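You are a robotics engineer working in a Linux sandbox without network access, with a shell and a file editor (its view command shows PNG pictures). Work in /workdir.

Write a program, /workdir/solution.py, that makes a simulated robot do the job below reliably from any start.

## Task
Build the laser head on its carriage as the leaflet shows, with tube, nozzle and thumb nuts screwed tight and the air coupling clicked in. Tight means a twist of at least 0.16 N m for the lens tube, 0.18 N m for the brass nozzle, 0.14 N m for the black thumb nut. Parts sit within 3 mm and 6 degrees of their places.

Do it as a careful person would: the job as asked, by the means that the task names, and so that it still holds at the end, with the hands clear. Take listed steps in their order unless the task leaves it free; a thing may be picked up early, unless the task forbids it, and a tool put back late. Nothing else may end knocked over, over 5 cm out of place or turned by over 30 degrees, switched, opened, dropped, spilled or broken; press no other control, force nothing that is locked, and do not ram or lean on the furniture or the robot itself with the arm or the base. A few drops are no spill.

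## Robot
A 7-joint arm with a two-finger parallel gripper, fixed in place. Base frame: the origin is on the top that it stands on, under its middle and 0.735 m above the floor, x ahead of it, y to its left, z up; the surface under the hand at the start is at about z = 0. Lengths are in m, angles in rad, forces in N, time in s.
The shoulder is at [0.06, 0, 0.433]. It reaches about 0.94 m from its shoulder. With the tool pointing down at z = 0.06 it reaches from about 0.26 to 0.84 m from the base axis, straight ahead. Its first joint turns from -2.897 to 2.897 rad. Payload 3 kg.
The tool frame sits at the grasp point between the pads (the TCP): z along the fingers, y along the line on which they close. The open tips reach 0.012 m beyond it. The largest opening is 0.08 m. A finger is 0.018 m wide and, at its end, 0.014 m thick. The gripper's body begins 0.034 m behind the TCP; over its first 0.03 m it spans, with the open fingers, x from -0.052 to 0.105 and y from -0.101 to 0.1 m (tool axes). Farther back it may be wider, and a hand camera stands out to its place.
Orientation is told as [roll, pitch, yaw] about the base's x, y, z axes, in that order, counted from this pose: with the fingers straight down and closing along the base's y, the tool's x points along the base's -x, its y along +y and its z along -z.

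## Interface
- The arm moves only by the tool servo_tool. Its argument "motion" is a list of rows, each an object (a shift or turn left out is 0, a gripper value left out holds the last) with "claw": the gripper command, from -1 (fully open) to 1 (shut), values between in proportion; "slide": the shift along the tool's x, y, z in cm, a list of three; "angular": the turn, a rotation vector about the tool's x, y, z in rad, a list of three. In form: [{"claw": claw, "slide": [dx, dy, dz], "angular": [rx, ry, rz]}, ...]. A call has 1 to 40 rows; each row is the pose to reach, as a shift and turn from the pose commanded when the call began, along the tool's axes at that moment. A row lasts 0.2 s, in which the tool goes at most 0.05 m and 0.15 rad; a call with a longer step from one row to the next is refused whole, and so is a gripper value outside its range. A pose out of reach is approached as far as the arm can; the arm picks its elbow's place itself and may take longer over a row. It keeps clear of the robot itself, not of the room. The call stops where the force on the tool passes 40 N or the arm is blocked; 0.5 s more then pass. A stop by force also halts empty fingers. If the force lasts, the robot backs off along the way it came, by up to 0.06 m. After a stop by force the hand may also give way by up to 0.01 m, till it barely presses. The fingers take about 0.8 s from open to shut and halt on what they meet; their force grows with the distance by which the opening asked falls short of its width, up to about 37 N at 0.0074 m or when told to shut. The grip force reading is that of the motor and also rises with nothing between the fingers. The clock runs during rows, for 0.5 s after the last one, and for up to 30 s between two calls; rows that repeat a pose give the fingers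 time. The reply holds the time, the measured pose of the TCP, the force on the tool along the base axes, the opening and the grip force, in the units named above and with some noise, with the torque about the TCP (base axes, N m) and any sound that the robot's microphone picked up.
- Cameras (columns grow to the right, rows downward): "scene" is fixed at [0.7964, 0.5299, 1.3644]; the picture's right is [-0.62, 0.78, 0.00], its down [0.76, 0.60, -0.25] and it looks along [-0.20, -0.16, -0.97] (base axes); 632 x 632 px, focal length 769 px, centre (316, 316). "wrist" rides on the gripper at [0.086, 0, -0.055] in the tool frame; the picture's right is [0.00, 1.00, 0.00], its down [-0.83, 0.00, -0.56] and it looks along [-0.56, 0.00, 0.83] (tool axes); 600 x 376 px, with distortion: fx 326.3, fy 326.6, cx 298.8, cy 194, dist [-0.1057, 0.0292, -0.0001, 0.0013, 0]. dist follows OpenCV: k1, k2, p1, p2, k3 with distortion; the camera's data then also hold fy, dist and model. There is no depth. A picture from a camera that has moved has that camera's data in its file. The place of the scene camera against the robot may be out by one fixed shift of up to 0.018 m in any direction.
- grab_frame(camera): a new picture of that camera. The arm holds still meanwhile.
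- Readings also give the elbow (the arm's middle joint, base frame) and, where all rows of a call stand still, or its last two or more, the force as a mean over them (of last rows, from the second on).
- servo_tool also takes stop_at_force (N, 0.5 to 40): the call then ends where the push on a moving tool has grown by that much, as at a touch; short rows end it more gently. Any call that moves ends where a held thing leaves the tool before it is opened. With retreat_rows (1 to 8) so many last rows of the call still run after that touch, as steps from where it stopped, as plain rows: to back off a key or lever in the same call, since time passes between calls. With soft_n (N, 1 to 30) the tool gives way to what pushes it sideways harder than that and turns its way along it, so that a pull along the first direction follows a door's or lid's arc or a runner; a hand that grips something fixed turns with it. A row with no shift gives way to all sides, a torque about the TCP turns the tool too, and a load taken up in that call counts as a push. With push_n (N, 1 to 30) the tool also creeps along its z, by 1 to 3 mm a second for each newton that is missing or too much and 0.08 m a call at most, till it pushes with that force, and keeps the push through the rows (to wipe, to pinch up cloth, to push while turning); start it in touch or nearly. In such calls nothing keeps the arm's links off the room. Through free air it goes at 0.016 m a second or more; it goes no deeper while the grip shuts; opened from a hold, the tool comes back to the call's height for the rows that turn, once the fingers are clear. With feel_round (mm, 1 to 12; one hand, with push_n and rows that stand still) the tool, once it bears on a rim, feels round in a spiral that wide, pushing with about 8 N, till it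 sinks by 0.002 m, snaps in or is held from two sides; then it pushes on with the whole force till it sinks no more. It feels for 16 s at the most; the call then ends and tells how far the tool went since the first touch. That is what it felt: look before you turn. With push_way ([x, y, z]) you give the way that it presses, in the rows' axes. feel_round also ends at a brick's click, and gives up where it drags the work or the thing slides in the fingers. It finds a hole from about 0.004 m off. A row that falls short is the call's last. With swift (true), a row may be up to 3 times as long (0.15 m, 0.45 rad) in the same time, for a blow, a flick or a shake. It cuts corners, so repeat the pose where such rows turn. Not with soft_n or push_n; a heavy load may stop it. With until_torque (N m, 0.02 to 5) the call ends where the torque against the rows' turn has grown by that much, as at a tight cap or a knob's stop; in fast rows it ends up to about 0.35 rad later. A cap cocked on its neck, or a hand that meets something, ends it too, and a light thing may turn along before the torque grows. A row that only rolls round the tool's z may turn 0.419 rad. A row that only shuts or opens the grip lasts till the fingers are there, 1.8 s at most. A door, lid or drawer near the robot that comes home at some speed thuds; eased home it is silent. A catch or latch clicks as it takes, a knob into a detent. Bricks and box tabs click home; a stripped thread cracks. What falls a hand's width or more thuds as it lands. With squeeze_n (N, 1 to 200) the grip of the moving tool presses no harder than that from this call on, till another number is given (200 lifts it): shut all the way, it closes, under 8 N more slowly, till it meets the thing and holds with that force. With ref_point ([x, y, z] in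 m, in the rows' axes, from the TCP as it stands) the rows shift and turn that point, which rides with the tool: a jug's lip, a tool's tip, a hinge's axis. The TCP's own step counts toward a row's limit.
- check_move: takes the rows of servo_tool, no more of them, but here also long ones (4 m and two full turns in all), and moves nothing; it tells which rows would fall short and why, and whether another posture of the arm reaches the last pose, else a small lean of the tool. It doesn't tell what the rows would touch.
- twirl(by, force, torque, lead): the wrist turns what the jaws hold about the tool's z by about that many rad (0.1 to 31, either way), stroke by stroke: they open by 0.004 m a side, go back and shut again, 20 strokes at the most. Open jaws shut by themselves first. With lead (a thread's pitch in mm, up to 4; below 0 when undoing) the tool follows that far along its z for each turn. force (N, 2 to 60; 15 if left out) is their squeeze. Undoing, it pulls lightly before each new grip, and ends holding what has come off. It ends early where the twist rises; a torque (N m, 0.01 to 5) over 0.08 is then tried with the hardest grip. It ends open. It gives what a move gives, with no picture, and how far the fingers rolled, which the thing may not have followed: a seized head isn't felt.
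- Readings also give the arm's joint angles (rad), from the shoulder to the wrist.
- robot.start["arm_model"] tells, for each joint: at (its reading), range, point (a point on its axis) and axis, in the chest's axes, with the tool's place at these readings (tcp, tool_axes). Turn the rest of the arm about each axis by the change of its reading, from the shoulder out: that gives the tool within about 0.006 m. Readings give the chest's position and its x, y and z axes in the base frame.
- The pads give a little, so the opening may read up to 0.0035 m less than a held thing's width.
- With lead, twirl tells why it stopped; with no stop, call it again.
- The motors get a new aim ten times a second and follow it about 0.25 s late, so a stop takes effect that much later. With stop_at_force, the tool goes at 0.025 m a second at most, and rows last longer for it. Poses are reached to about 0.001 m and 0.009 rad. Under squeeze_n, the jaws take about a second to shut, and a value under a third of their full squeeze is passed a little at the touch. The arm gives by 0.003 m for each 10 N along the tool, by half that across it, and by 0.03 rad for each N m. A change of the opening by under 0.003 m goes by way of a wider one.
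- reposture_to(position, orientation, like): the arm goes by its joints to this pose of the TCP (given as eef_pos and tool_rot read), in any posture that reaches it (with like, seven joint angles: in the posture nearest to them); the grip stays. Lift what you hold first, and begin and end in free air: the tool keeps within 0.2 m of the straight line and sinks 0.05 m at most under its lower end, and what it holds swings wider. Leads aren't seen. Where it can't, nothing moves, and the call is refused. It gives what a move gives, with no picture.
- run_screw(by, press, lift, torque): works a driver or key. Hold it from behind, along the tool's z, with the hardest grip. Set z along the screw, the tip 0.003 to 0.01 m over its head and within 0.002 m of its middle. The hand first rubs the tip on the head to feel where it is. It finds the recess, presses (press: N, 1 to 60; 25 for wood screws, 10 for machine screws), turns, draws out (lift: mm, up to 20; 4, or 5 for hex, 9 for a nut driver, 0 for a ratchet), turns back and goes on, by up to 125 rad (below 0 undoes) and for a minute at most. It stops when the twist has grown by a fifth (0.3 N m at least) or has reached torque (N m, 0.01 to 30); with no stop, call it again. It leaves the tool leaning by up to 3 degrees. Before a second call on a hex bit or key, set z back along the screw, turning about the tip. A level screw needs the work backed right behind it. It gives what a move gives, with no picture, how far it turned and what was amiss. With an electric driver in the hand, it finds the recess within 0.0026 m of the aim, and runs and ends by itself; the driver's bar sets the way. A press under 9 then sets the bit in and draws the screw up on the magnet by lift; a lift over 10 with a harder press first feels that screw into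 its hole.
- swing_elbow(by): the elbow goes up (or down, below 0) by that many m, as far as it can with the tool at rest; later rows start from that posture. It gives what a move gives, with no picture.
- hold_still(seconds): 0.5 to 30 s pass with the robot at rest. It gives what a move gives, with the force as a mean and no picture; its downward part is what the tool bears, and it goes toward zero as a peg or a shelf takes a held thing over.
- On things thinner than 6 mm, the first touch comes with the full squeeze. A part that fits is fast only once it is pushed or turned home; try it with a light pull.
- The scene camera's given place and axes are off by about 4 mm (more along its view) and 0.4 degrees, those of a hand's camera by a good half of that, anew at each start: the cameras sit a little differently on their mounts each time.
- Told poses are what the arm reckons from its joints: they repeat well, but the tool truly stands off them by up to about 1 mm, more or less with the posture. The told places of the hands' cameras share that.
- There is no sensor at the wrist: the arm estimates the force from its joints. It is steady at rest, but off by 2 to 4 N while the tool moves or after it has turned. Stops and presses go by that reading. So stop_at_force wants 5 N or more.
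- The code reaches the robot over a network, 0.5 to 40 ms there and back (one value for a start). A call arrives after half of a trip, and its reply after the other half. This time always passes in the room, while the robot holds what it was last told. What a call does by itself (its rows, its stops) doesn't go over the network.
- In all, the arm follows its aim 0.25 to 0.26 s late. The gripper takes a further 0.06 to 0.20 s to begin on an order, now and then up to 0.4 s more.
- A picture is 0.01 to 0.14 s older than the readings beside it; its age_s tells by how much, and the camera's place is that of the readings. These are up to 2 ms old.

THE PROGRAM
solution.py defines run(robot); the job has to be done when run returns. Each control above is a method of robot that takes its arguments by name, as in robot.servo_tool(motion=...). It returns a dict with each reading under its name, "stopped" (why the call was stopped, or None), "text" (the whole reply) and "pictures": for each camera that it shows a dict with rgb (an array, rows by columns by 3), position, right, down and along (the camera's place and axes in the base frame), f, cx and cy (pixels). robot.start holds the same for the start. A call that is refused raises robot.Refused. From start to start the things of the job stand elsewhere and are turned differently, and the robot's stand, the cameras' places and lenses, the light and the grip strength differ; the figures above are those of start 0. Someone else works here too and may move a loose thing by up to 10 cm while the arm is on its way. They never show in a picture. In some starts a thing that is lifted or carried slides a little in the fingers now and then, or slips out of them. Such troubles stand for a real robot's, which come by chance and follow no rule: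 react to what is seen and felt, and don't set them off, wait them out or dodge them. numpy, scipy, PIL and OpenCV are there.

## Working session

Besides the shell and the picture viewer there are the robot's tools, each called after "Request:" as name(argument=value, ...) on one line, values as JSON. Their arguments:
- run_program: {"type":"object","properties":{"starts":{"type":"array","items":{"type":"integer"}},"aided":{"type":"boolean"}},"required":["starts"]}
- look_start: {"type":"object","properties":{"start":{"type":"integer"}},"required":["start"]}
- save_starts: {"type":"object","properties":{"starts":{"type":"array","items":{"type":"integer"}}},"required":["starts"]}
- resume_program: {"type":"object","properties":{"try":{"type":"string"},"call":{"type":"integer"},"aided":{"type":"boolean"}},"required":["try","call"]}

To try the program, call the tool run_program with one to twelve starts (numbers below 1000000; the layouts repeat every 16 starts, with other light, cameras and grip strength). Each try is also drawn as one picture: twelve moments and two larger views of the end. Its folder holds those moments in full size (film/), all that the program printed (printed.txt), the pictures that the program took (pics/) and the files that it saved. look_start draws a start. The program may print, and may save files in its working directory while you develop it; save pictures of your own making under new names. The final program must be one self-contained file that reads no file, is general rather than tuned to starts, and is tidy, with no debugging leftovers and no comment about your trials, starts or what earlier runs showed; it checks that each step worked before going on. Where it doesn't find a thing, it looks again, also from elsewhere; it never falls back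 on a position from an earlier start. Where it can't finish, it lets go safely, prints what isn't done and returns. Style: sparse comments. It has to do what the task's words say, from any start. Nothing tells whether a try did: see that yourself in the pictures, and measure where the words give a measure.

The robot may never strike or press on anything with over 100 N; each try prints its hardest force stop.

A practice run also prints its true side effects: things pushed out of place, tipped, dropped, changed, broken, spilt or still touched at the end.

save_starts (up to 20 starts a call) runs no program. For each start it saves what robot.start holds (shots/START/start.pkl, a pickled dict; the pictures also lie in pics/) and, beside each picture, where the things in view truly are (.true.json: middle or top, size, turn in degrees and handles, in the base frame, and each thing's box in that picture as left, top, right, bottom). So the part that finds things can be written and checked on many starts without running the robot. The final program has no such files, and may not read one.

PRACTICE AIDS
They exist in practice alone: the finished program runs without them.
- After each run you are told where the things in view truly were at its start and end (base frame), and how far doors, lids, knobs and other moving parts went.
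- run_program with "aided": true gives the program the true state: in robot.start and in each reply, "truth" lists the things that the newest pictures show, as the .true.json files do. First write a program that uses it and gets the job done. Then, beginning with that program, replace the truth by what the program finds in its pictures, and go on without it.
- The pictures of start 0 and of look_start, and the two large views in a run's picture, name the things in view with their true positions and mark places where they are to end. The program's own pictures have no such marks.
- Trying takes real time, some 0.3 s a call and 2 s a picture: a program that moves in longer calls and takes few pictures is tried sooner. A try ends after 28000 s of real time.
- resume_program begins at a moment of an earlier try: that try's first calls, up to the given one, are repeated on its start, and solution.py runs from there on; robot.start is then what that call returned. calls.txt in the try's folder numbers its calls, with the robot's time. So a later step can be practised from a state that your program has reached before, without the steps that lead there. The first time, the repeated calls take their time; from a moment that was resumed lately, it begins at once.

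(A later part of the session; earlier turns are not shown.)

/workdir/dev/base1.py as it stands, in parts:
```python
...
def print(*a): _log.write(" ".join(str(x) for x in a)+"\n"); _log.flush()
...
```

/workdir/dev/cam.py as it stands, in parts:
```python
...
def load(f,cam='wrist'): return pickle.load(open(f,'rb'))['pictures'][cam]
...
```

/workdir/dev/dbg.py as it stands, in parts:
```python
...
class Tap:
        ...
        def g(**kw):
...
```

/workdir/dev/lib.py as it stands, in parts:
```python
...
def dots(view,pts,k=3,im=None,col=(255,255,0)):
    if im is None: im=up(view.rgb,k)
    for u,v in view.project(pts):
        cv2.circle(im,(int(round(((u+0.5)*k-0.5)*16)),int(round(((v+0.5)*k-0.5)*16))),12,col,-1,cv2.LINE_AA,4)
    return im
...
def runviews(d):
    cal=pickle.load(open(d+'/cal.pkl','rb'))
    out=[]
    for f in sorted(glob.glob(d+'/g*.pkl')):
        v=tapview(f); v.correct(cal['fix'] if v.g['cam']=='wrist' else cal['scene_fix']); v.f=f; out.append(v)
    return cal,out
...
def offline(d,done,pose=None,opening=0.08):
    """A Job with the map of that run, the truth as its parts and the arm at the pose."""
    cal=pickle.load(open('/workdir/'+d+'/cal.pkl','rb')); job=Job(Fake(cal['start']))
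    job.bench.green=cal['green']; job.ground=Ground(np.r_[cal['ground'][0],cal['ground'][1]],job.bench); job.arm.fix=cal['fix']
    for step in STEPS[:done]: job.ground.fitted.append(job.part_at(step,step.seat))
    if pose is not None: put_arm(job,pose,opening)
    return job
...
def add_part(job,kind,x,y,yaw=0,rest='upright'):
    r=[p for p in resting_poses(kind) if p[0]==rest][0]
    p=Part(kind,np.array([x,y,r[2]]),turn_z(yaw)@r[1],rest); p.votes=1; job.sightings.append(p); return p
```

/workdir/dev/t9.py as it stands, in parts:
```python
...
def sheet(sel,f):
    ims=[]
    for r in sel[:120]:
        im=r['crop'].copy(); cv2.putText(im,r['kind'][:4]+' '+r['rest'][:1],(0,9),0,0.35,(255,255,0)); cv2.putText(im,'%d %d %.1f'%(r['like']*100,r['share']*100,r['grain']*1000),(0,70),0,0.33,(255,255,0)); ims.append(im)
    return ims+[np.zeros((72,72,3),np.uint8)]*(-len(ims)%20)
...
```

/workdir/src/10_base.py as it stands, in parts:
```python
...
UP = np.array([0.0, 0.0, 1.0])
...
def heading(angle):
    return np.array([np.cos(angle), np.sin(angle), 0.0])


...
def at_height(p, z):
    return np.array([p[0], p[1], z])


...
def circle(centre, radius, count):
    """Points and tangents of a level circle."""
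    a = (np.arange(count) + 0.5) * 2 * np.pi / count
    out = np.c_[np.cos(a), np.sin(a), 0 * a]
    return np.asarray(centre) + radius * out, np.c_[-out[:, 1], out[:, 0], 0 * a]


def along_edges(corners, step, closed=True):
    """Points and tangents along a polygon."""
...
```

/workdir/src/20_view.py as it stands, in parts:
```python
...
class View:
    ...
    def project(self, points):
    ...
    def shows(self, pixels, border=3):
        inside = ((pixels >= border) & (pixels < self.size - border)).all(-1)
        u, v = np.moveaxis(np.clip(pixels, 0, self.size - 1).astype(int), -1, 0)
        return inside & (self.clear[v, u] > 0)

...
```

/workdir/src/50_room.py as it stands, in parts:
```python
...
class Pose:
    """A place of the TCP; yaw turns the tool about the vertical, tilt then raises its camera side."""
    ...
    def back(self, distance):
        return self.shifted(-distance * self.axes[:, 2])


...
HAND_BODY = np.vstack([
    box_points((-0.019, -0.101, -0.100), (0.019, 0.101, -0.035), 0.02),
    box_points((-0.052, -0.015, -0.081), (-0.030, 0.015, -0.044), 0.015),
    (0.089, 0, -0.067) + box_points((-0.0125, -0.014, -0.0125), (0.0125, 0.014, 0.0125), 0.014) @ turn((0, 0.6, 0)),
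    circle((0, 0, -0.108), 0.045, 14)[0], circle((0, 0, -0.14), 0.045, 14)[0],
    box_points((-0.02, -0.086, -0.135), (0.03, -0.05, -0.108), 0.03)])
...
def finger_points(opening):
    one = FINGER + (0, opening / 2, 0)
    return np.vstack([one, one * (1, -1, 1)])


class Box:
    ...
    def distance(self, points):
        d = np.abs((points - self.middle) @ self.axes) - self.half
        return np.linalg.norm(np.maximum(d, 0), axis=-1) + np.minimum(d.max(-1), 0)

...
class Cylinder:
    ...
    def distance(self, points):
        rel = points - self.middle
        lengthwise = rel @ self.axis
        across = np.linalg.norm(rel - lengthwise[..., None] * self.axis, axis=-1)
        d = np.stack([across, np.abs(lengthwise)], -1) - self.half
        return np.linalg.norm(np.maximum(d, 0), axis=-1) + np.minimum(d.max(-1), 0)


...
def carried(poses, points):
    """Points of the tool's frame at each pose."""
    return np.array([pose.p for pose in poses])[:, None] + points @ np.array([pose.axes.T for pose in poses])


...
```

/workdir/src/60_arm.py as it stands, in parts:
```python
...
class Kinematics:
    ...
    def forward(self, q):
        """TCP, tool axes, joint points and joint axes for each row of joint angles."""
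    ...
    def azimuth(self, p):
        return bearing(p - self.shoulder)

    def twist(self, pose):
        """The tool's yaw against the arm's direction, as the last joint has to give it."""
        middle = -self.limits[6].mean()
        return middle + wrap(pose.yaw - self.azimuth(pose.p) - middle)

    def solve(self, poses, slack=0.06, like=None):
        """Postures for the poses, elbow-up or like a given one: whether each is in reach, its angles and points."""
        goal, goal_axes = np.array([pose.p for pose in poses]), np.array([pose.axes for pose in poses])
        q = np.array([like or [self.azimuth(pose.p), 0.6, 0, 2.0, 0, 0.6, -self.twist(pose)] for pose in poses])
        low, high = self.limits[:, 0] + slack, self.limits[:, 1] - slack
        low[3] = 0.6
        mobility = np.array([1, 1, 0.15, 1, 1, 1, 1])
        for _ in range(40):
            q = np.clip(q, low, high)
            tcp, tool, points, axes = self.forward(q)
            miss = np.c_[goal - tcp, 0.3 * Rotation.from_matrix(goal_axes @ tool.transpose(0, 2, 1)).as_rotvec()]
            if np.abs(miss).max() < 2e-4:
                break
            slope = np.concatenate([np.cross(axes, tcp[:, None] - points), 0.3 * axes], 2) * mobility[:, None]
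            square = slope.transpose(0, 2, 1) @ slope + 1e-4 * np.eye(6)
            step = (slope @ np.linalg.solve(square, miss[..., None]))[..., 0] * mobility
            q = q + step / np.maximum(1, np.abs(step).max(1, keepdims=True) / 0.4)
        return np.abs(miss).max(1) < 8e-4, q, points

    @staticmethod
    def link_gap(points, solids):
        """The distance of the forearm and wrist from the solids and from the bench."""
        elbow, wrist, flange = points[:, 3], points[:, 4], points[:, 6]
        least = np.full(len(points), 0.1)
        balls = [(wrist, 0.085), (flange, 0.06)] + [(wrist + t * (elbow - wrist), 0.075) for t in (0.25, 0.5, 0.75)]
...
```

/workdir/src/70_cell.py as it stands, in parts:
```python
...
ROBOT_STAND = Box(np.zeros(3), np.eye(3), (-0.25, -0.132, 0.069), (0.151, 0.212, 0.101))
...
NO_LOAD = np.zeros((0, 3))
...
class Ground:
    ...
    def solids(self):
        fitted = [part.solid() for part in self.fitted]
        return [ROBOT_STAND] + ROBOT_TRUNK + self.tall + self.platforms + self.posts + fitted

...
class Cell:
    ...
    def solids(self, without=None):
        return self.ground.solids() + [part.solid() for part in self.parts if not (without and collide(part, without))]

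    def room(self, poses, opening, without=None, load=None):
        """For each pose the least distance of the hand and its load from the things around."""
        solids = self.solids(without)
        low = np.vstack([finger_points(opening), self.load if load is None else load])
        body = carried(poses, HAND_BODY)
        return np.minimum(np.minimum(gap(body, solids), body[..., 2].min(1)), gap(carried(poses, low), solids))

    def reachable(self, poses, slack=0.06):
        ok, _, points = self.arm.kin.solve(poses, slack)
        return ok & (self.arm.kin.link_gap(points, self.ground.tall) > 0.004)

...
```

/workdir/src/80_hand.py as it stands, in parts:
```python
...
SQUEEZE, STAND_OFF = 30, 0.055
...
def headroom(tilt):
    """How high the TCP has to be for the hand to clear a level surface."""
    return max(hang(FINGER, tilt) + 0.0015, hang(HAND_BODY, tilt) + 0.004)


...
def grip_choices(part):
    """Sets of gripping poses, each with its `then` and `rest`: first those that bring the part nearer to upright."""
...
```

```bash
cd /workdir && python3 - <<'EOF'
p='src/60_arm.py'; s=open(p).read()
old=s[s.index("        mobility = np.array([1, 1, 0.15"):s.index("        return np.abs(miss).max(1) < 8e-4")]
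new='''        for _ in range(40):
            q = np.clip(q, low, high)
            tcp, tool, points, axes = self.forward(q)
            miss = np.c_[goal - tcp, 0.3 * Rotation.from_matrix(goal_axes @ tool.transpose(0, 2, 1)).as_rotvec()]
            if np.abs(miss).max() < 2e-4:
                break
            slope = np.concatenate([np.cross(axes, tcp[:, None] - points), 0.3 * axes], 2)
            mobility = np.tile([1, 1, 0.15, 1, 1, 1, 1], (len(q), 1))
            for _ in range(2):
                free = slope * mobility[..., None]
                square = free.transpose(0, 2, 1) @ free + 1e-5 * np.eye(6)
                step = (free @ np.linalg.solve(square, miss[..., None]))[..., 0] * mobility
                mobility = mobility * ~((q <= low) & (step < 0) | (q >= high) & (step > 0))
            q = q + step / np.maximum(1, np.abs(step).max(1, keepdims=True) / 0.3)
        near_upright = like or np.abs(q[:, 2]) < 1.0
        return (np.abs(miss).max(1) < 8e-4) & np.logical_or(bool(like), near_upright), q, points
'''
s=s.replace(old,new).replace("        return np.abs(miss).max(1) < 8e-4, q, points\n","")
s=s.replace('''        near_upright = like or np.abs(q[:, 2]) < 1.0
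        return (np.abs(miss).max(1) < 8e-4) & np.logical_or(bool(like), near_upright), q, points
''','''        return np.abs(miss).max(1) < 8e-4, q, points
''')
open(p,'w').write(s)
EOF
cd dev && python3 - <<'EOF'
from lib import *
job=offline('runs/015_start12',3,Pose((0.5,0.2,0.12),0),0.0111); kin=job.arm.kin
for r,z in ((0.2,0.02),(0.22,0.1),(0.25,0.2),(0.45,0.1),(0.7,0.05)):
    print(r,z)
    poses=[Pose(at_height(kin.shoulder+r*heading(0.3),z),0.3+np.radians(t)) for t in (0,100,200,210,220,226,235,245)]
    ok,q,_=kin.solve(poses)
    for a,b in zip(ok,q): print('  ',a,b.round(2))
p=add_part(job,'wheel',0.164,0.054)
for poses,then,rest in grip_choices(p):
    ready=[x.back(STAND_OFF) for x in poses]
    ok,q,_=kin.solve(poses); ok2=job.reachable(ready)
    for x,a,b,qq in zip(poses,ok,ok2,q):
        if a: print(then,round(np.degrees(kin.twist(x))),b,qq.round(2),'room',job.room([x.back(d) for d in (0,0.012,0.025,0.04,0.055)],0.036,p,NO_LOAD).round(4))
EOF
```

```text
0.2 0.02
   False [ 0.2   0.75  0.12  2.98  0.17 -0.52 -0.15]
   False [ 0.39  0.75 -0.1   2.98 -0.15 -0.52 -1.61]
   False [ 0.42  0.75 -0.14  2.97 -0.2  -0.52 -3.31]
   False [ 0.35  0.76 -0.06  2.96 -0.08 -0.52 -3.59]
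   False [ 0.47  0.77 -0.18  2.95 -0.25 -0.52 -3.59]
   False [ 0.08  0.77  0.23  2.95  0.32 -0.52  2.02]
   False [ 0.19  0.76  0.12  2.96  0.16 -0.52  2.02]
   False [ 0.35  0.76 -0.06  2.96 -0.09 -0.52  2.09]
0.22 0.1
   False [-0.41  0.62  0.88  2.98  1.13 -0.52 -1.  ]
   False [ 1.01  0.62 -0.88  2.98 -1.13 -0.52 -0.75]
   False [ 1.01  0.62 -0.88  2.98 -1.13 -0.52 -2.5 ]
   False [ 1.01  0.62 -0.88  2.98 -1.13 -0.52 -2.67]
   False [ 1.01  0.62 -0.88  2.98 -1.13 -0.52 -2.85]
   False [-0.41  0.62  0.88  2.98  1.13 -0.52  1.34]
   False [-0.41  0.62  0.88  2.98  1.13 -0.52  1.19]
   False [-0.41  0.62  0.88  2.98  1.13 -0.52  1.01]
0.25 0.2
   False [ 1.4  -1.27 -1.64  2.98 -1.6   1.27  0.97]
   False [ 1.41 -1.14 -1.6   2.98 -1.52  1.15 -0.78]
   False [ 1.42 -1.   -1.58  2.98 -1.49  1.02 -2.53]
   False [ 1.4  -1.34 -1.65  2.98 -1.62  1.34 -2.69]
   False [ 1.41 -1.13 -1.6   2.98 -1.52  1.15 -2.87]
   False [ 2.34  1.35 -1.49  2.98  1.62  1.36  1.37]
   False [-0.8  -1.26  1.64  2.98  1.59  1.27  1.22]
   False [-0.82 -1.04  1.59  2.98  1.5   1.06  1.04]
0.45 0.1
   True [ 0.3   0.49  0.    2.5   0.    0.16 -0.  ]
   True [ 0.3   0.49 -0.    2.5  -0.    0.16 -1.74]
   True [ 0.3   0.49 -0.    2.5  -0.    0.15 -3.49]
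   True [ 0.22  0.49  0.05  2.5  -0.16  0.16 -3.55]
   True [ 0.03  0.5   0.18  2.48 -0.48  0.19 -3.48]
   True [ 0.64  0.51 -0.23  2.47  0.59  0.21  1.9 ]
   True [ 0.48  0.49 -0.11  2.49  0.32  0.17  1.94]
   True [0.3  0.49 0.   2.5  0.   0.16 2.01]
0.7 0.05
   True [ 0.3   1.06  0.    1.44  0.    0.64 -0.  ]
   True [ 0.3   1.06 -0.    1.44 -0.    0.64 -1.74]
   True [ 0.3   1.06  0.    1.44 -0.    0.64 -3.49]
   True [ 0.22  1.06  0.1   1.44 -0.14  0.65 -3.59]
   True [ 0.02  1.11  0.33  1.42 -0.47  0.69 -3.59]
   True [ 0.66  1.14 -0.44  1.41  0.62  0.73  2.02]
   True [ 0.48  1.08 -0.21  1.43  0.3   0.66  2.02]
   True [0.3  1.06 0.   1.44 0.   0.64 2.01]
0.2 68 True [ 0.64  0.76 -0.07  2.75 -2.7   0.3   1.63] room [-0.0244 -0.0228 -0.0235 -0.0237 -0.023 ]
0.2 80 True [ 0.67  0.76 -0.07  2.77 -2.72  0.35  1.48] room [-0.0244 -0.0286 -0.0407 -0.0401 -0.0389]
0.2 92 True [ 0.69  0.75 -0.06  2.79 -2.74  0.4   1.32] room [-0.0244 -0.0286 -0.0413 -0.0535 -0.0535]
0.2 -100 True [ 0.28  0.75  0.05  2.81  2.75  0.44 -1.2 ] room [-0.0403 -0.04   -0.0413 -0.0523 -0.0538]
0.2 -88 True [ 0.28  0.75  0.07  2.78  2.73  0.38 -1.39] room [-0.0388 -0.0386 -0.0413 -0.0484 -0.0486]
0.2 -76 True [ 0.3   0.76  0.07  2.76  2.71  0.33 -1.55] room [-0.0316 -0.0336 -0.0322 -0.0325 -0.0327]
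0.2 -64 True [ 0.36  0.77  0.07  2.74  2.69  0.29 -1.68] room [-0.0217 -0.0195 -0.0171 -0.0158 -0.015 ]
-0.2 80 False [ 1.29  0.82 -0.36  2.91  2.55  0.79 -3.5 ] room [-0.0244 -0.0286 -0.0413 -0.0523 -0.0538]
-0.2 92 False [ 1.61  0.92 -0.46  2.93  2.5   0.92 -3.43] room [-0.0206 -0.0286 -0.0413 -0.0484 -0.0486]
-0.2 104 False [ 1.99  1.07 -0.54  2.96  2.5   1.12 -3.32] room [-0.0169 -0.0286 -0.0322 -0.0325 -0.0327]
-0.2 116 False [ 2.04  1.1  -0.55  2.96  2.45  1.13 -3.45] room [-0.0162 -0.0138 -0.015  -0.0158 -0.015 ]
0.35 -28 True [ 0.41  0.81  0.17  2.69  2.25  0.07 -1.71] room [-0.0183 -0.0186 -0.0157 -0.0121 -0.0083]
0.35 -16 True [ 0.01  0.91  0.43  2.95  0.78 -0.42 -0.55] room [-0.0183 -0.0253 -0.0212 -0.0163 -0.0114]
0.35 -4 True [ 0.18  0.88  0.36  2.96  0.73 -0.39 -0.59] room [-0.0183 -0.0242 -0.0198 -0.0147 -0.0096]
0.35 8 True [ 0.83  0.88 -0.37  2.96 -0.71 -0.39  0.53] room [-0.0183 -0.0257 -0.0213 -0.0161 -0.011 ]
0.35 20 True [ 1.06  0.95 -0.49  2.94 -0.86 -0.46  0.6 ] room [-0.0183 -0.0233 -0.0196 -0.0152 -0.0107]
0.35 32 True [ 0.49  0.78 -0.13  2.72 -2.15  0.15  1.51] room [-0.0158 -0.015  -0.0135 -0.0147 -0.0133]
0.35 44 True [ 0.49  0.76 -0.09  2.75 -2.15  0.24  1.35] room [-0.0213 -0.015  -0.0135 -0.0152 -0.015 ]
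0.35 56 True [ 0.55  0.76 -0.07  2.76 -2.19  0.3   1.26] room [-0.0278 -0.0165 -0.0135 -0.0152 -0.015 ]
0.35 68 True [ 0.61  0.75 -0.07  2.78 -2.26  0.35  1.19] room [-0.0278 -0.0165 -0.0135 -0.0152 -0.015 ]
0.35 80 True [ 0.68  0.75 -0.06  2.79 -2.33  0.4   1.13] room [-0.0278 -0.0276 -0.0245 -0.0238 -0.0242]
0.35 92 True [ 0.75  0.75 -0.06  2.81 -2.4   0.46  1.07] room [-0.0278 -0.0276 -0.0398 -0.0403 -0.0407]
0.35 104 True [ 0.81  0.75 -0.06  2.83 -2.48  0.52  1.01] room [-0.0278 -0.0276 -0.0398 -0.0539 -0.0563]
0.35 116 True [ 0.87  0.75 -0.06  2.85 -2.56  0.58  0.95] room [-0.0278 -0.0276 -0.0398 -0.0474 -0.0615]
0.35 128 True [ 0.93  0.75 -0.07  2.88 -2.65  0.65  0.88] room [-0.0263 -0.0211 -0.0333 -0.0434 -0.0549]
0.35 -124 True [ 0.07  0.75  0.06  2.87  2.61  0.63 -0.9 ] room [-0.0442 -0.0478 -0.0551 -0.055  -0.0581]
0.35 -112 True [ 0.11  0.75  0.06  2.84  2.53  0.56 -0.98] room [-0.0444 -0.0467 -0.0458 -0.0539 -0.059 ]
0.35 -100 True [ 0.17  0.75  0.06  2.82  2.45  0.49 -1.04] room [-0.0404 -0.0403 -0.0403 -0.0518 -0.052 ]
0.35 -88 True [ 0.24  0.75  0.06  2.8   2.37  0.44 -1.1 ] room [-0.0311 -0.034  -0.0357 -0.0361 -0.0365]
0.35 -76 True [ 0.31  0.75  0.06  2.79  2.3   0.38 -1.16] room [-0.0229 -0.0195 -0.0195 -0.02   -0.0204]
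0.35 -64 True [ 0.38  0.75  0.07  2.77  2.23  0.33 -1.22] room [-0.0152 -0.0128 -0.0135 -0.0147 -0.007 ]
0.35 -52 True [ 0.44  0.76  0.08  2.76  2.17  0.27 -1.3 ] room [-0.0152 -0.0128 -0.0097 -0.0082  0.0001]
0.35 -40 True [ 0.48  0.77  0.1   2.74  2.14  0.21 -1.4 ] room [-0.0078 -0.0067 -0.0053 -0.0032 -0.0009]
-0.35 44 False [ 0.57  0.76 -0.15  2.94  2.68  0.86 -3.56] room [-0.0278 -0.0263 -0.0294 -0.0409 -0.0549]
-0.35 56 False [ 0.82  0.78 -0.26  2.94  2.58  0.9  -3.52] room [-0.0278 -0.0259 -0.0333 -0.0474 -0.0581]
-0.35 68 False [ 1.02  0.81 -0.35  2.94  2.48  0.94 -3.52] room [-0.0278 -0.0276 -0.0398 -0.0539 -0.059 ]
-0.35 80 False [ 1.2   0.85 -0.42  2.93  2.4   0.98 -3.54] room [-0.0278 -0.0276 -0.0398 -0.0518 -0.052 ]
-0.35 92 False [ 1.51  0.96 -0.53  2.94  2.35  1.12 -3.49] room [-0.0213 -0.0276 -0.0357 -0.0361 -0.0365]
-0.35 104 False [ 1.75  1.06 -0.59  2.95  2.32  1.23 -3.49] room [-0.0163 -0.0185 -0.0195 -0.02   -0.0204]
-0.35 116 False [ 1.99  1.19 -0.63  2.95  2.32  1.37 -3.49] room [-0.0152 -0.0147 -0.0135 -0.0147 -0.0128]
-0.35 128 False [ 2.08  1.23 -0.65  2.94  2.27  1.39 -3.59] room [-0.0152 -0.0147 -0.0097 -0.0082  0.0001]
-0.35 140 False [-0.35  1.    0.54  2.95  0.8  -0.52 -3.55] room [-0.0144 -0.0147 -0.0053 -0.0003  0.0076]
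-0.35 152 False [-0.15  0.94  0.47  2.96  0.76 -0.45 -3.59] room [-0.0144 -0.0147 -0.0025  0.0085  0.0215]
-0.35 164 False [ 0.05  0.89  0.38  2.97  0.67 -0.4  -3.59] room [-0.0144 -0.0147 -0.0053 -0.0003  0.0076]
-0.35 188 True [ 0.84  0.88 -0.38  2.96 -0.72 -0.4  -2.6 ] room [-0.0152 -0.0147 -0.0135 -0.0147 -0.007 ]
-0.35 200 True [ 1.07  0.95 -0.49  2.94 -0.86 -0.46 -2.54] room [-0.0152 -0.015  -0.0135 -0.0147 -0.0071]
-0.35 212 True [ 0.51  0.79 -0.14  2.72 -2.17  0.14 -1.6 ] room [-0.0152 -0.015  -0.0135 -0.0147 -0.0133]
-0.35 224 True [ 0.49  0.76 -0.09  2.75 -2.15  0.24 -1.79] room [-0.0213 -0.015  -0.0135 -0.0152 -0.015 ]
0.5 -28 True [ 0.54  0.75  0.09  2.8   1.51  0.22 -0.94] room [-0.0103 -0.0059 -0.0009  0.0051  0.003 ]
0.5 -16 True [ 0.46  0.77  0.2   2.82  1.28  0.07 -0.87] room [-0.014  -0.0085 -0.0025  0.0045  0.005 ]
0.5 -4 True [ 0.43  0.75  0.04  2.96  0.1  -0.07 -0.05] room [-0.0137 -0.012  -0.0091 -0.0097  0.0034]
0.5 8 True [ 0.61  0.75 -0.12  2.95 -0.29 -0.07  0.15] room [-0.0157 -0.0149 -0.0143 -0.0132 -0.0057]
0.5 20 True [ 0.42  0.76 -0.13  2.8  -1.43  0.16  0.93] room [-0.0157 -0.0149 -0.0143 -0.0137 -0.0148]
0.5 32 True [ 0.44  0.75 -0.08  2.79 -1.56  0.25  0.94] room [-0.0157 -0.0149 -0.0143 -0.0137 -0.0148]
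0.5 44 True [ 0.51  0.75 -0.07  2.79 -1.67  0.31  0.93] room [-0.0229 -0.0149 -0.0143 -0.0147 -0.0152]
0.5 56 True [ 0.59  0.74 -0.06  2.79 -1.77  0.36  0.92] room [-0.032  -0.0215 -0.0143 -0.0147 -0.0152]
0.5 68 True [ 0.68  0.74 -0.06  2.79 -1.88  0.41  0.91] room [-0.032  -0.0215 -0.0143 -0.0147 -0.0152]
0.5 80 True [ 0.76  0.75 -0.05  2.8  -1.99  0.46  0.91] room [-0.032  -0.0215 -0.0154 -0.0147 -0.0152]
0.5 92 True [ 0.85  0.75 -0.05  2.82 -2.1   0.52  0.9 ] room [-0.032  -0.0237 -0.0287 -0.0293 -0.0298]
0.5 104 True [ 0.93  0.76 -0.05  2.84 -2.2   0.58  0.9 ] room [-0.032  -0.0237 -0.0352 -0.0456 -0.0461]
0.5 116 True [ 1.02  0.77 -0.06  2.86 -2.31  0.64  0.89] room [-0.032  -0.0237 -0.0352 -0.0483 -0.0615]
0.5 128 True [ 1.11  0.78 -0.06  2.88 -2.41  0.71  0.87] room [-0.0291 -0.0294 -0.0352 -0.0457 -0.0524]
0.5 140 True [ 1.19  0.8  -0.07  2.91 -2.51  0.79  0.85] room [-0.0324 -0.0361 -0.0384 -0.0403 -0.0519]
0.5 -124 False [-0.1   0.78  0.05  2.87  2.36  0.69 -0.87] room [-0.0413 -0.0477 -0.0559 -0.0563 -0.0615]
0.5 -112 True [-0.02  0.77  0.06  2.85  2.26  0.61 -0.89] room [-0.0465 -0.0469 -0.0463 -0.0483 -0.0531]
0.5 -100 True [ 0.06  0.76  0.05  2.83  2.16  0.55 -0.9 ] room [-0.0347 -0.036  -0.0352 -0.0355 -0.0361]
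0.5 -88 True [ 0.15  0.75  0.05  2.81  2.05  0.49 -0.91] room [-0.0255 -0.0237 -0.0209 -0.0198 -0.0201]
0.5 -76 True [ 0.24  0.75  0.06  2.8   1.94  0.44 -0.91] room [-0.0157 -0.0149 -0.0143 -0.0137 -0.0148]
0.5 -64 True [ 0.32  0.74  0.06  2.79  1.84  0.39 -0.92] room [-0.0157 -0.0149 -0.0143 -0.0132 -0.0057]
0.5 -52 True [ 0.4   0.74  0.06  2.79  1.73  0.34 -0.92] room [-0.0137 -0.012  -0.0091 -0.0097  0.0034]
0.5 -40 True [ 0.48  0.75  0.07  2.79  1.62  0.29 -0.93] room [-0.0021  0.0007  0.0038  0.0084  0.012 ]
-0.5 44 False [ 0.53  0.81 -0.23  2.96  2.52  1.07 -3.58] room [-0.032  -0.0313 -0.0325 -0.0392 -0.0524]
-0.5 56 False [ 0.71  0.83 -0.31  2.95  2.41  1.08 -3.58] room [-0.032  -0.0237 -0.0352 -0.0483 -0.0615]
-0.5 68 False [ 0.91  0.86 -0.41  2.94  2.32  1.11 -3.57] room [-0.032  -0.0237 -0.0352 -0.0483 -0.0531]
-0.5 80 False [ 1.18  0.94 -0.51  2.93  2.25  1.21 -3.54] room [-0.032  -0.0237 -0.0352 -0.0355 -0.0361]
-0.5 92 False [ 1.48  1.07 -0.61  2.93  2.23  1.36 -3.51] room [-0.0229 -0.0237 -0.0209 -0.0198 -0.0201]
-0.5 104 False [ 1.74  1.21 -0.67  2.93  2.22  1.51 -3.49] room [-0.0157 -0.0149 -0.0143 -0.0153 -0.0206]
-0.5 116 True [ 1.87  1.27 -0.69  2.91  2.16  1.55 -3.56] room [-0.0157 -0.015  -0.0177 -0.0201 -0.0231]
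-0.5 128 True [-0.38  0.91  0.52  2.9   0.97 -0.22 -3.59] room [-0.0138 -0.0151 -0.0114 -0.0097 -0.003 ]
-0.5 140 True [-0.14  0.84  0.42  2.9   0.91 -0.14 -3.59] room [-0.0109 -0.0085  0.0008  0.0109  0.0182]
-0.5 152 True [ 0.07  0.79  0.33  2.91  0.83 -0.08 -3.59] room [-0.0109 -0.0058  0.0009  0.0089  0.003 ]
-0.5 164 True [ 0.27  0.77  0.25  2.91  0.73 -0.06 -3.59] room [-0.0109 -0.0085  0.0008  0.0057  0.005 ]
-0.5 176 True [ 0.43  0.75  0.04  2.96  0.1  -0.07 -3.19] room [-0.0137 -0.012  -0.0091 -0.0097  0.0034]
-0.5 188 True [ 0.61  0.75 -0.12  2.95 -0.29 -0.07 -2.99] room [-0.0157 -0.0149 -0.0143 -0.0132 -0.0057]
-0.5 200 True [ 0.42  0.76 -0.13  2.8  -1.43  0.16 -2.2 ] room [-0.0157 -0.0149 -0.0143 -0.0137 -0.0148]
-0.5 212 True [ 0.44  0.75 -0.08  2.79 -1.56  0.25 -2.2 ] room [-0.0157 -0.0149 -0.0143 -0.0137 -0.0148]
-0.5 224 True [ 0.51  0.75 -0.06  2.79 -1.67  0.31 -2.21] room [-0.0229 -0.0149 -0.0143 -0.0147 -0.0152]
-0.5 -124 True [ 1.09  0.89  0.15  2.89  1.05 -0.27  1.91] room [-0.032  -0.0215 -0.0143 -0.0147 -0.0152]
-0.5 -112 True [ 1.19  0.92  0.11  2.93  0.88 -0.36  1.97] room [-0.032  -0.0215 -0.0143 -0.015  -0.0152]
-0.5 -100 False [ 1.32  0.97  0.07  2.96  0.74 -0.45  2.01] room [-0.032  -0.0215 -0.0143 -0.0154 -0.0152]
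0.62 -28 True [ 0.48  0.74  0.06  2.82  1.09  0.29 -0.61] room [ 0.0002  0.0061  0.0018 -0.0041 -0.0034]
0.62 -16 True [ 0.48  0.73  0.08  2.85  0.78  0.21 -0.47] room [-0.0011 -0.0021 -0.0033 -0.0026 -0.0019]
0.62 -4 True [ 0.45  0.73  0.03  2.9   0.13  0.14 -0.07] room [-0.0064 -0.0086 -0.0074 -0.0024  0.005 ]
0.62 8 True [ 0.53  0.73 -0.07  2.89 -0.35  0.15  0.2 ] room [-0.0135 -0.01   -0.0114 -0.0124 -0.0041]
0.62 20 True [ 0.47  0.74 -0.07  2.83 -0.95  0.25  0.55] room [-0.0157 -0.0144 -0.0117 -0.0124 -0.0113]
0.62 32 True [ 0.51  0.74 -0.05  2.81 -1.17  0.32  0.64] room [-0.0157 -0.0144 -0.0117 -0.0124 -0.0113]
0.62 44 True [ 0.58  0.74 -0.05  2.8  -1.33  0.37  0.68] room [-0.025  -0.0153 -0.0117 -0.0138 -0.0155]
0.62 56 True [ 0.66  0.74 -0.05  2.79 -1.47  0.42  0.71] room [-0.0335 -0.0263 -0.0157 -0.0138 -0.0155]
0.62 68 True [ 0.75  0.75 -0.05  2.79 -1.61  0.47  0.74] room [-0.0339 -0.0263 -0.0157 -0.0138 -0.0155]
0.62 80 True [ 0.85  0.76 -0.05  2.8  -1.74  0.51  0.77] room [-0.0339 -0.0263 -0.0157 -0.0158 -0.0155]
0.62 92 True [ 0.94  0.77 -0.05  2.81 -1.86  0.56  0.79] room [-0.0339 -0.0263 -0.0181 -0.0163 -0.017 ]
0.62 104 True [ 1.04  0.78 -0.05  2.83 -1.98  0.62  0.82] room [-0.0339 -0.0263 -0.0293 -0.0315 -0.0322]
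0.62 116 True [ 1.14  0.79 -0.05  2.85 -2.1   0.68  0.84] room [-0.0339 -0.0263 -0.0293 -0.0415 -0.0475]
0.62 128 True [ 1.24  0.82 -0.05  2.87 -2.21  0.75  0.86] room [-0.0321 -0.0319 -0.0293 -0.0415 -0.0537]
0.62 140 True [ 1.37  0.85 -0.07  2.89 -2.31  0.82  0.89] room [-0.0321 -0.0402 -0.0401 -0.0415 -0.0521]
0.62 -124 False [-0.23  0.81  0.04  2.86  2.16  0.73 -0.84] room [-0.0438 -0.0536 -0.0576 -0.0544 -0.0569]
0.62 -112 False [-0.13  0.79  0.05  2.84  2.05  0.66 -0.83] room [-0.0438 -0.0406 -0.0422 -0.0415 -0.0405]
0.62 -100 False [-0.04  0.77  0.05  2.82  1.93  0.6  -0.81] room [-0.0318 -0.0305 -0.0293 -0.0283 -0.0272]
0.62 -88 False [ 0.06  0.76  0.05  2.81  1.81  0.54 -0.78] room [-0.0241 -0.0153 -0.0147 -0.015  -0.014 ]
0.62 -76 False [ 0.15  0.75  0.05  2.8   1.68  0.49 -0.76] room [-0.0157 -0.0144 -0.0117 -0.0124 -0.0113]
0.62 -64 False [ 0.24  0.75  0.05  2.79  1.55  0.45 -0.73] room [-0.0135 -0.01   -0.0114 -0.0124 -0.0041]
0.62 -52 False [ 0.33  0.74  0.05  2.79  1.41  0.4  -0.7 ] room [-0.0064 -0.0086 -0.0074 -0.0024  0.0033]
0.62 -40 True [ 0.41  0.74  0.05  2.8   1.27  0.35 -0.67] room [ 0.0049  0.0048  0.0031 -0.0018  0.0014]
-0.62 44 False [ 0.59  0.91 -0.33  2.97  2.42  1.3  -3.54] room [-0.0347 -0.0325 -0.0308 -0.0422 -0.0544]
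-0.62 56 False [ 0.81  0.94 -0.43  2.96  2.33  1.33 -3.53] room [-0.0347 -0.0256 -0.03   -0.0422 -0.0544]
-0.62 68 False [ 0.93  0.96 -0.49  2.93  2.21  1.32 -3.56] room [-0.0347 -0.0256 -0.03   -0.0422 -0.0412]
-0.62 80 False [ 1.15  1.03 -0.57  2.91  2.15  1.39 -3.56] room [-0.0318 -0.0256 -0.0293 -0.029  -0.028 ]
-0.62 92 False [ 1.47  1.19 -0.66  2.9   2.15  1.58 -3.52] room [-0.0241 -0.0151 -0.0147 -0.0154 -0.0147]
-0.62 104 False [ 1.66  1.29 -0.7   2.88  2.11  1.67 -3.55] room [-0.0156 -0.0145 -0.0125 -0.0186 -0.025 ]
-0.62 116 False [-0.43  0.85  0.45  2.88  0.98 -0.   -3.52] room [-0.0146 -0.0207 -0.0212 -0.0277 -0.0282]
-0.62 128 False [-0.23  0.8   0.36  2.89  0.79  0.06 -3.42] room [-0.0141 -0.0208 -0.0197 -0.0164 -0.013 ]
-0.62 140 True [ 0.07  0.76  0.25  2.86  0.9   0.15 -3.56] room [-0.0065 -0.0008  0.0035  0.0084  0.0065]
-0.62 152 True [ 0.21  0.74  0.18  2.87  0.67  0.15 -3.46] room [-0.0038 -0.0007  0.0046 -0.0041 -0.0034]
-0.62 164 True [ 0.47  0.73  0.09  2.86  0.76  0.2  -3.59] room [-0.0077 -0.0022 -0.0033 -0.0026 -0.0019]
-0.62 176 True [ 0.45  0.72  0.03  2.9   0.13  0.14 -3.21] room [-0.0084 -0.0086 -0.0081 -0.0024  0.0053]
-0.62 188 True [ 0.53  0.73 -0.07  2.89 -0.35  0.15 -2.94] room [-0.0142 -0.0107 -0.0107 -0.0117 -0.0041]
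-0.62 200 True [ 0.47  0.73 -0.07  2.83 -0.95  0.25 -2.59] room [-0.0156 -0.0145 -0.0125 -0.0117 -0.0105]
-0.62 212 True [ 0.51  0.73 -0.05  2.81 -1.17  0.32 -2.5 ] room [-0.0156 -0.0151 -0.0125 -0.0117 -0.0105]
-0.62 224 True [ 0.57  0.74 -0.05  2.8  -1.33  0.38 -2.46] room [-0.0243 -0.0151 -0.0125 -0.0145 -0.0158]
-0.62 -124 True [ 1.56  0.87 -0.12  2.85  1.09  0.09  2.02] room [-0.0335 -0.0256 -0.015  -0.0145 -0.0158]
-0.62 -112 True [ 1.58  0.9  -0.06  2.88  1.01 -0.05  2.  ] room [-0.0347 -0.0256 -0.015  -0.0145 -0.0158]
-0.62 -100 True [ 1.62  0.95 -0.02  2.91  0.93 -0.19  1.99] room [-0.0347 -0.0256 -0.015  -0.0145 -0.0158]
-0.62 -88 True [ 1.69  1.   -0.    2.94  0.83 -0.32  2.  ] room [-0.0347 -0.0256 -0.0174 -0.0163 -0.017 ]
-0.62 -76 False [ 1.78  1.07  0.    2.97  0.74 -0.45  2.02] room [-0.0347 -0.0265 -0.03   -0.0315 -0.0322]
0.72 -28 True [ 0.41  0.74  0.03  2.8   0.8   0.38 -0.41] room [-0.0013  0.0001 -0.004  -0.0122 -0.0127]
0.72 -16 True [ 0.46  0.73  0.03  2.82  0.52  0.33 -0.28] room [-0.0048 -0.004  -0.0058 -0.0064 -0.0071]
0.72 -4 True [ 0.47  0.73  0.01  2.84  0.12  0.29 -0.07] room [-0.0008 -0.003  -0.005  -0.003   0.0039]
0.72 8 True [ 0.49  0.73 -0.02  2.83 -0.3   0.3   0.16] room [-0.0107 -0.0122 -0.0147 -0.0156 -0.0044]
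0.72 20 True [ 0.52  0.74 -0.03  2.81 -0.65  0.35  0.34] room [-0.0107 -0.0126 -0.015  -0.0159 -0.0151]
0.72 32 True [ 0.58  0.74 -0.03  2.8  -0.88  0.39  0.44] room [-0.0147 -0.0129 -0.0153 -0.0159 -0.0151]
0.72 44 True [ 0.65  0.75 -0.04  2.79 -1.07  0.44  0.51] room [-0.0231 -0.0157 -0.0153 -0.0159 -0.0153]
0.72 56 True [ 0.74  0.75 -0.04  2.78 -1.24  0.48  0.57] room [-0.0302 -0.0253 -0.0177 -0.0159 -0.0153]
0.72 68 True [ 0.83  0.76 -0.04  2.78 -1.39  0.52  0.61] room [-0.0302 -0.0307 -0.021  -0.0159 -0.0154]
0.72 80 True [ 0.92  0.77 -0.04  2.79 -1.54  0.56  0.66] room [-0.0302 -0.0307 -0.021  -0.0159 -0.0154]
0.72 92 True [ 1.02  0.78 -0.04  2.8  -1.67  0.6   0.71] room [-0.0302 -0.0307 -0.0214 -0.016  -0.0154]
0.72 104 True [ 1.13  0.8  -0.04  2.81 -1.8   0.66  0.75] room [-0.0302 -0.0307 -0.023  -0.022  -0.0211]
0.72 116 True [ 1.23  0.82 -0.04  2.83 -1.93  0.71  0.79] room [-0.0302 -0.0307 -0.0267 -0.0342 -0.0343]
0.72 128 True [ 1.35  0.85 -0.04  2.85 -2.04  0.78  0.83] room [-0.0338 -0.0335 -0.034  -0.0342 -0.0455]
0.72 140 True [ 1.51  0.88 -0.06  2.87 -2.14  0.82  0.89] room [-0.0338 -0.0357 -0.0359 -0.0353 -0.0455]
0.72 188 False [-2.64  1.33 -0.04  2.69 -2.8   0.18 -3.6 ] room [-0.0338 -0.0335 -0.0405 -0.0441 -0.0526]
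0.72 200 False [-2.34  1.33  0.05  2.68 -2.8   0.15 -3.46] room [-0.0346 -0.0436 -0.0534 -0.0643 -0.0658]
0.72 212 False [-2.06  1.3   0.11  2.65 -2.77  0.1  -3.39] room [-0.0373 -0.0451 -0.0534 -0.0623 -0.0637]
0.72 224 False [-1.83  1.27  0.13  2.64 -2.62  0.06 -3.51] room [-0.0377 -0.0468 -0.0565 -0.0599 -0.0588]
0.72 -124 False [-0.33  0.84  0.04  2.84  1.99  0.76 -0.81] room [-0.0377 -0.0468 -0.0482 -0.0475 -0.0465]
0.72 -112 False [-0.23  0.81  0.04  2.82  1.88  0.69 -0.77] room [-0.037  -0.0309 -0.0362 -0.0339 -0.0333]
0.72 -100 False [-0.12  0.79  0.04  2.81  1.75  0.63 -0.73] room [-0.0302 -0.0236 -0.0189 -0.0197 -0.0205]
0.72 -88 False [-0.02  0.78  0.04  2.79  1.62  0.58 -0.69] room [-0.0215 -0.0141 -0.0153 -0.0159 -0.0151]
0.72 -76 False [ 0.08  0.77  0.04  2.79  1.48  0.54 -0.64] room [-0.014  -0.0126 -0.015  -0.0159 -0.0151]
0.72 -64 False [ 0.17  0.76  0.04  2.78  1.33  0.5  -0.59] room [-0.0107 -0.0122 -0.0147 -0.0156 -0.0088]
0.72 -52 False [ 0.26  0.75  0.04  2.78  1.17  0.46 -0.54] room [-0.0005 -0.003  -0.005  -0.0003 -0.0097]
0.72 -40 True [ 0.34  0.74  0.04  2.79  1.    0.42 -0.49] room [ 0.0064 -0.0012 -0.0081 -0.0088 -0.0101]
0.82 -28 True [ 0.35  0.75  0.02  2.76  0.58  0.48 -0.26] room [-0.0058 -0.0071 -0.0116 -0.0167 -0.0172]
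0.82 -16 True [ 0.41  0.75  0.01  2.77  0.35  0.45 -0.16] room [-0.0103 -0.0074 -0.0083 -0.0089 -0.0096]
0.82 -4 True [ 0.47  0.75  0.    2.78  0.08  0.44 -0.04] room [-0.0077 -0.004  -0.006  -0.0065  0.0028]
0.82 8 True [ 0.52  0.75 -0.01  2.78 -0.19  0.44  0.09] room [-0.0077 -0.0098 -0.0118 -0.0123 -0.0036]
0.82 20 True [ 0.57  0.75 -0.01  2.77 -0.45  0.46  0.21] room [-0.0137 -0.0154 -0.0132 -0.0123 -0.0101]
0.82 32 True [ 0.64  0.76 -0.02  2.76 -0.66  0.49  0.3 ] room [-0.0155 -0.0154 -0.0133 -0.0142 -0.0151]
0.82 44 True [ 0.73  0.76 -0.03  2.76 -0.85  0.51  0.37] room [-0.0208 -0.0154 -0.0133 -0.0142 -0.0151]
0.82 56 True [ 0.81  0.77 -0.03  2.76 -1.03  0.54  0.44] room [-0.0299 -0.0235 -0.015  -0.0142 -0.0157]
0.82 68 True [ 0.91  0.78 -0.03  2.76 -1.19  0.58  0.5 ] room [-0.0327 -0.0344 -0.0267 -0.0165 -0.0157]
0.82 80 True [ 1.    0.79 -0.04  2.77 -1.34  0.61  0.56] room [-0.0327 -0.0344 -0.0267 -0.0165 -0.0157]
0.82 92 True [ 1.11  0.81 -0.04  2.78 -1.49  0.65  0.62] room [-0.0327 -0.0344 -0.0267 -0.0168 -0.0157]
0.82 104 True [ 1.21  0.83 -0.04  2.79 -1.63  0.69  0.68] room [-0.0327 -0.0344 -0.0267 -0.0228 -0.0186]
0.82 116 True [ 1.33  0.85 -0.04  2.81 -1.76  0.74  0.74] room [-0.0327 -0.0344 -0.0279 -0.0282 -0.0248]
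0.82 128 True [ 1.45  0.88 -0.04  2.83 -1.87  0.8   0.8 ] room [-0.0335 -0.0333 -0.0337 -0.0344 -0.0359]
0.82 140 True [ 1.6   0.92 -0.04  2.85 -1.97  0.85  0.86] room [-0.0335 -0.0342 -0.0337 -0.0344 -0.0359]
0.82 152 True [ 2.7   1.36  0.09  2.95  0.81 -0.52 -0.97] room [-0.0335 -0.0391 -0.0431 -0.0504 -0.0426]
0.82 188 False [-2.56  1.38 -0.04  2.62 -2.78  0.04 -3.57] room [-0.0335 -0.0394 -0.048  -0.0565 -0.0619]
0.82 200 False [-2.28  1.37  0.04  2.6  -2.8   0.01 -3.43] room [-0.036  -0.0439 -0.0515 -0.0576 -0.0576]
0.82 212 False [-2.02  1.34  0.08  2.58 -2.74 -0.03 -3.42] room [-0.0327 -0.0385 -0.0474 -0.0576 -0.0497]
0.82 224 False [-1.76  1.31  0.09  2.57 -2.59 -0.08 -3.53] room [-0.0327 -0.0385 -0.0474 -0.0457 -0.0494]
0.82 -124 False [-0.43  0.87  0.03  2.82  1.83  0.78 -0.77] room [-0.0327 -0.0385 -0.036  -0.0392 -0.0341]
0.82 -112 False [-0.32  0.84  0.04  2.8   1.71  0.72 -0.72] room [-0.0327 -0.0344 -0.0289 -0.0227 -0.0236]
0.82 -100 False [-0.21  0.82  0.04  2.79  1.57  0.67 -0.66] room [-0.0299 -0.0218 -0.0133 -0.0142 -0.0151]
0.82 -88 False [-0.1   0.8   0.04  2.77  1.43  0.63 -0.6 ] room [-0.0192 -0.0154 -0.0133 -0.0142 -0.0178]
0.82 -76 False [-0.    0.79  0.03  2.76  1.28  0.6  -0.54] room [-0.0137 -0.0154 -0.0158 -0.0232 -0.0249]
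0.82 -64 False [ 0.09  0.78  0.03  2.76  1.12  0.56 -0.48] room [-0.0073 -0.0133 -0.0133 -0.018  -0.0216]
0.82 -52 False [ 0.19  0.77  0.03  2.76  0.96  0.53 -0.41] room [-0.0023 -0.003  -0.006  -0.0109 -0.0213]
0.82 -40 False [ 0.27  0.76  0.02  2.76  0.78  0.5  -0.34] room [-0.0019 -0.0087 -0.0182 -0.0164 -0.0194]
```

```bash
cd /workdir/dev && python3 - <<'EOF'
from lib import *
cal,vs=runviews('/workdir/runs/015_start12')
w=np.array([0.164,0.054,0.006])
sel=[v for v in vs if v.shows(v.project(w),10) and (w-v.eye)@v.axes[2]>0]
print([(v.f[-9:],v.eye.round(2)) for v in sel])
cal2,vs2=runviews('/workdir/runs/010_start12')
sel2=[v for v in vs2 if v.g['cam']=='wrist' and v.shows(v.project(w),10) and (w-v.eye)@v.axes[2]>0]
print([(v.f[-9:],v.eye.round(2)) for v in sel2])
ims=[]
for v in (sel+sel2)[:4]:
    b=ROBOT_STAND; pts=np.vstack([along_edges([(-0.25,-0.132,z),(0.151,-0.132,z),(0.151,0.212,z),(-0.25,0.212,z)],0.01)[0] for z in (0.069,0.101)]+[circle((0.02,0.04,0),0.11,60)[0]])
    pts=pts[(pts-v.eye)@v.axes[2]>0.05]
    ims.append(dots(v,pts,1))
s=pickle.load(open('/workdir/shots/12/start.pkl','rb'))
while len(ims)<4: ims.append(ims[0]*0)
ims[3]=cv2.resize(s['pictures']['scene']['rgb'],(376,376)); ims[3]=np.hstack([ims[3],np.zeros((376,224,3),np.uint8)])
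cv2.imwrite('/workdir/v/a.png',np.vstack([np.hstack(ims[:2]),np.hstack(ims[2:])])[...,::-1])
EOF
```

```text
[('g0016.pkl', array([0.17, 0.47, 0.2 ])), ('g0022.pkl', array([0.34, 0.14, 0.12]))]
[('g0013.pkl', array([0.36, 0.33, 0.3 ])), ('g0020.pkl', array([ 0.52, -0.  ,  0.15])), ('g0024.pkl', array([0.46, 0.01, 0.15])), ('g0028.pkl', array([0.44, 0.08, 0.14])), ('g0036.pkl', array([0.44, 0.17, 0.15])), ('g0040.pkl', array([0.3 , 0.18, 0.17]))]
```

View /workdir/v/a.png

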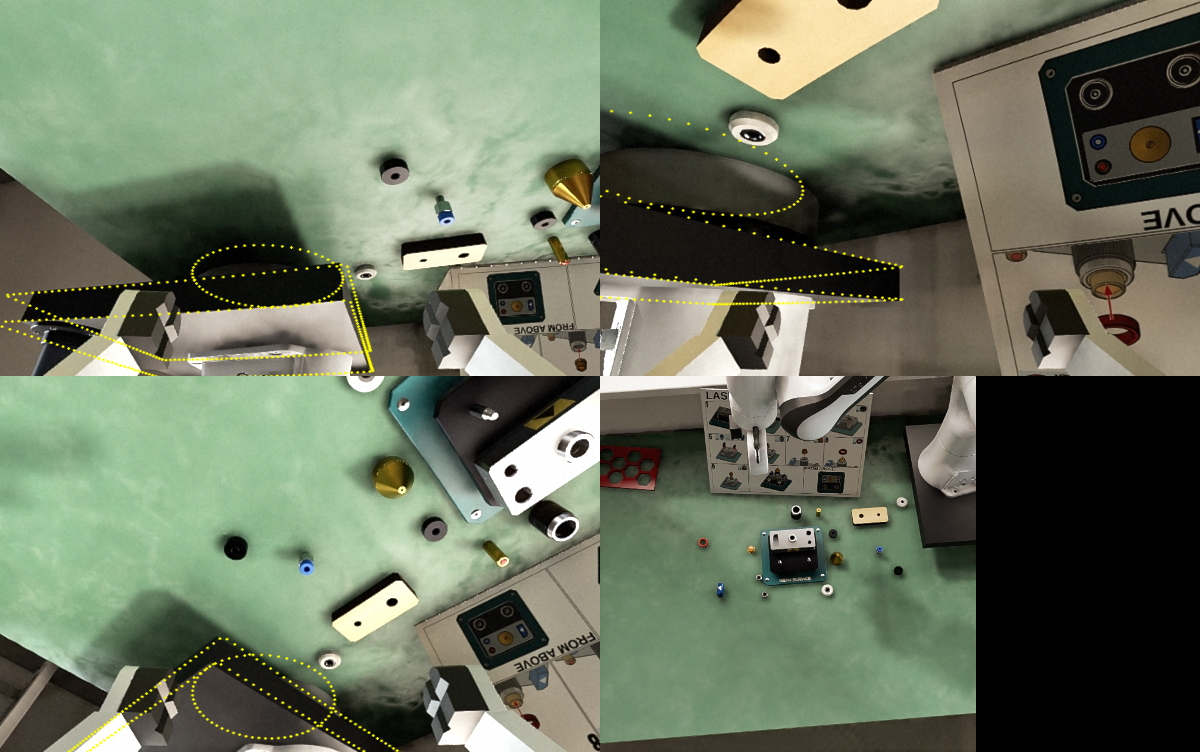

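```bash
cd /workdir/dev && python3 - <<'EOF'
from lib import *
job=offline('runs/015_start12',3,Pose((0.5,0.2,0.12),0),0.0111); kin=job.arm.kin
p=add_part(job,'wheel',0.164,0.054); az=kin.azimuth(p.middle)
print(job.ground.sheet.middle, job.ground.sheet.axes[:,0])
res=[]
for tilt in np.r_[np.arange(0.4,0.8,0.03),-np.arange(0.4,0.7,0.03)]:
  for e in (0,0.004):
    poses=[Pose(p.foot+headroom(tilt)*UP+np.sign(tilt)*e*heading(az+np.radians(t)+(tilt<0)*np.pi),az+np.radians(t)+(tilt<0)*np.pi,tilt) for t in range(-60,10,3)]
    ok=job.reachable(poses)&job.reachable([x.back(0.055) for x in poses])
    r=np.array([job.room([x.back(d) for x in poses],0.036,p,NO_LOAD) for d in (0,0.012,0.025,0.04,0.055)])
    for x,o,rr in zip(poses,ok,r.T):
        if o: res.append((rr.min(),round(tilt,2),e,round(np.degrees(kin.twist(x))),rr.round(4),x))
res.sort(key=lambda r:-r[0])
names=['stand','trunk','ped','sheet','wall','block','plate','drilled','base']
for r in res[:8]:
    x=r[-1]; pts=np.vstack([HAND_BODY,finger_points(0.036)]); 
    P=carried([x.back(d) for d in (0,0.012,0.025,0.04,0.055)],pts)
    print(r[1:-1],{n:round(float(s.distance(P).min()),4) for n,s in zip(names,job.ground.solids()) if s.distance(P).min()<0.02},kin.solve([x])[1][0].round(2))
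EOF
```

```text
[ 0.4694 -0.1093  0.1066] [-0.9947  0.1033  0.    ]
(np.float64(0.55), 0.004, -38, array([0.0025, 0.0057, 0.0067, 0.0033, 0.0052])) {'stand': 0.0057, 'trunk': 0.0025, 'ped': 0.0188, 'sheet': 0.0033, 'drilled': 0.0167} [ 0.45  0.74  0.06  2.8   1.43  0.3  -0.79]
(np.float64(0.55), 0.004, -41, array([0.0019, 0.0026, 0.0064, 0.0041, 0.0036])) {'stand': 0.0019, 'trunk': 0.0043, 'ped': 0.0172, 'sheet': 0.0036, 'drilled': 0.0183} [ 0.43  0.74  0.06  2.79  1.47  0.32 -0.8 ]
(np.float64(0.58), 0, -39, array([0.0022, 0.0038, 0.007 , 0.0017, 0.0054])) {'stand': 0.0038, 'trunk': 0.0022, 'ped': 0.0147, 'sheet': 0.0017, 'drilled': 0.0149} [ 0.44  0.74  0.06  2.8   1.38  0.33 -0.75]
(np.float64(0.58), 0.004, -38, array([0.0045, 0.0071, 0.003 , 0.0014, 0.0014])) {'stand': 0.0071, 'trunk': 0.0045, 'ped': 0.0187, 'sheet': 0.0014, 'drilled': 0.0155} [ 0.43  0.74  0.06  2.8   1.34  0.32 -0.73]
(np.float64(0.58), 0.004, -35, array([0.0031, 0.0052, 0.0009, 0.0047, 0.002 ])) {'stand': 0.0075, 'trunk': 0.0031, 'sheet': 0.0009, 'drilled': 0.0125} [ 0.45  0.74  0.06  2.8   1.31  0.31 -0.72]
(np.float64(0.55), 0.004, -35, array([0.0008, 0.0049, 0.0031, 0.0081, 0.0036])) {'stand': 0.006, 'trunk': 0.0008, 'sheet': 0.0031, 'drilled': 0.014} [ 0.46  0.74  0.07  2.8   1.4   0.29 -0.79]
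(np.float64(0.52), 0.004, -38, array([0.0006, 0.0039, 0.0079, 0.006 , 0.0091])) {'stand': 0.0043, 'trunk': 0.0006, 'ped': 0.019, 'sheet': 0.006, 'drilled': 0.018} [ 0.46  0.74  0.07  2.79  1.53  0.29 -0.86]
(np.float64(0.58), 0, -36, array([0.0005, 0.0048, 0.0024, 0.0067, 0.0022])) {'stand': 0.0075, 'trunk': 0.0005, 'ped': 0.0163, 'sheet': 0.0022, 'drilled': 0.0121} [ 0.46  0.74  0.06  2.8   1.34  0.31 -0.74]
```

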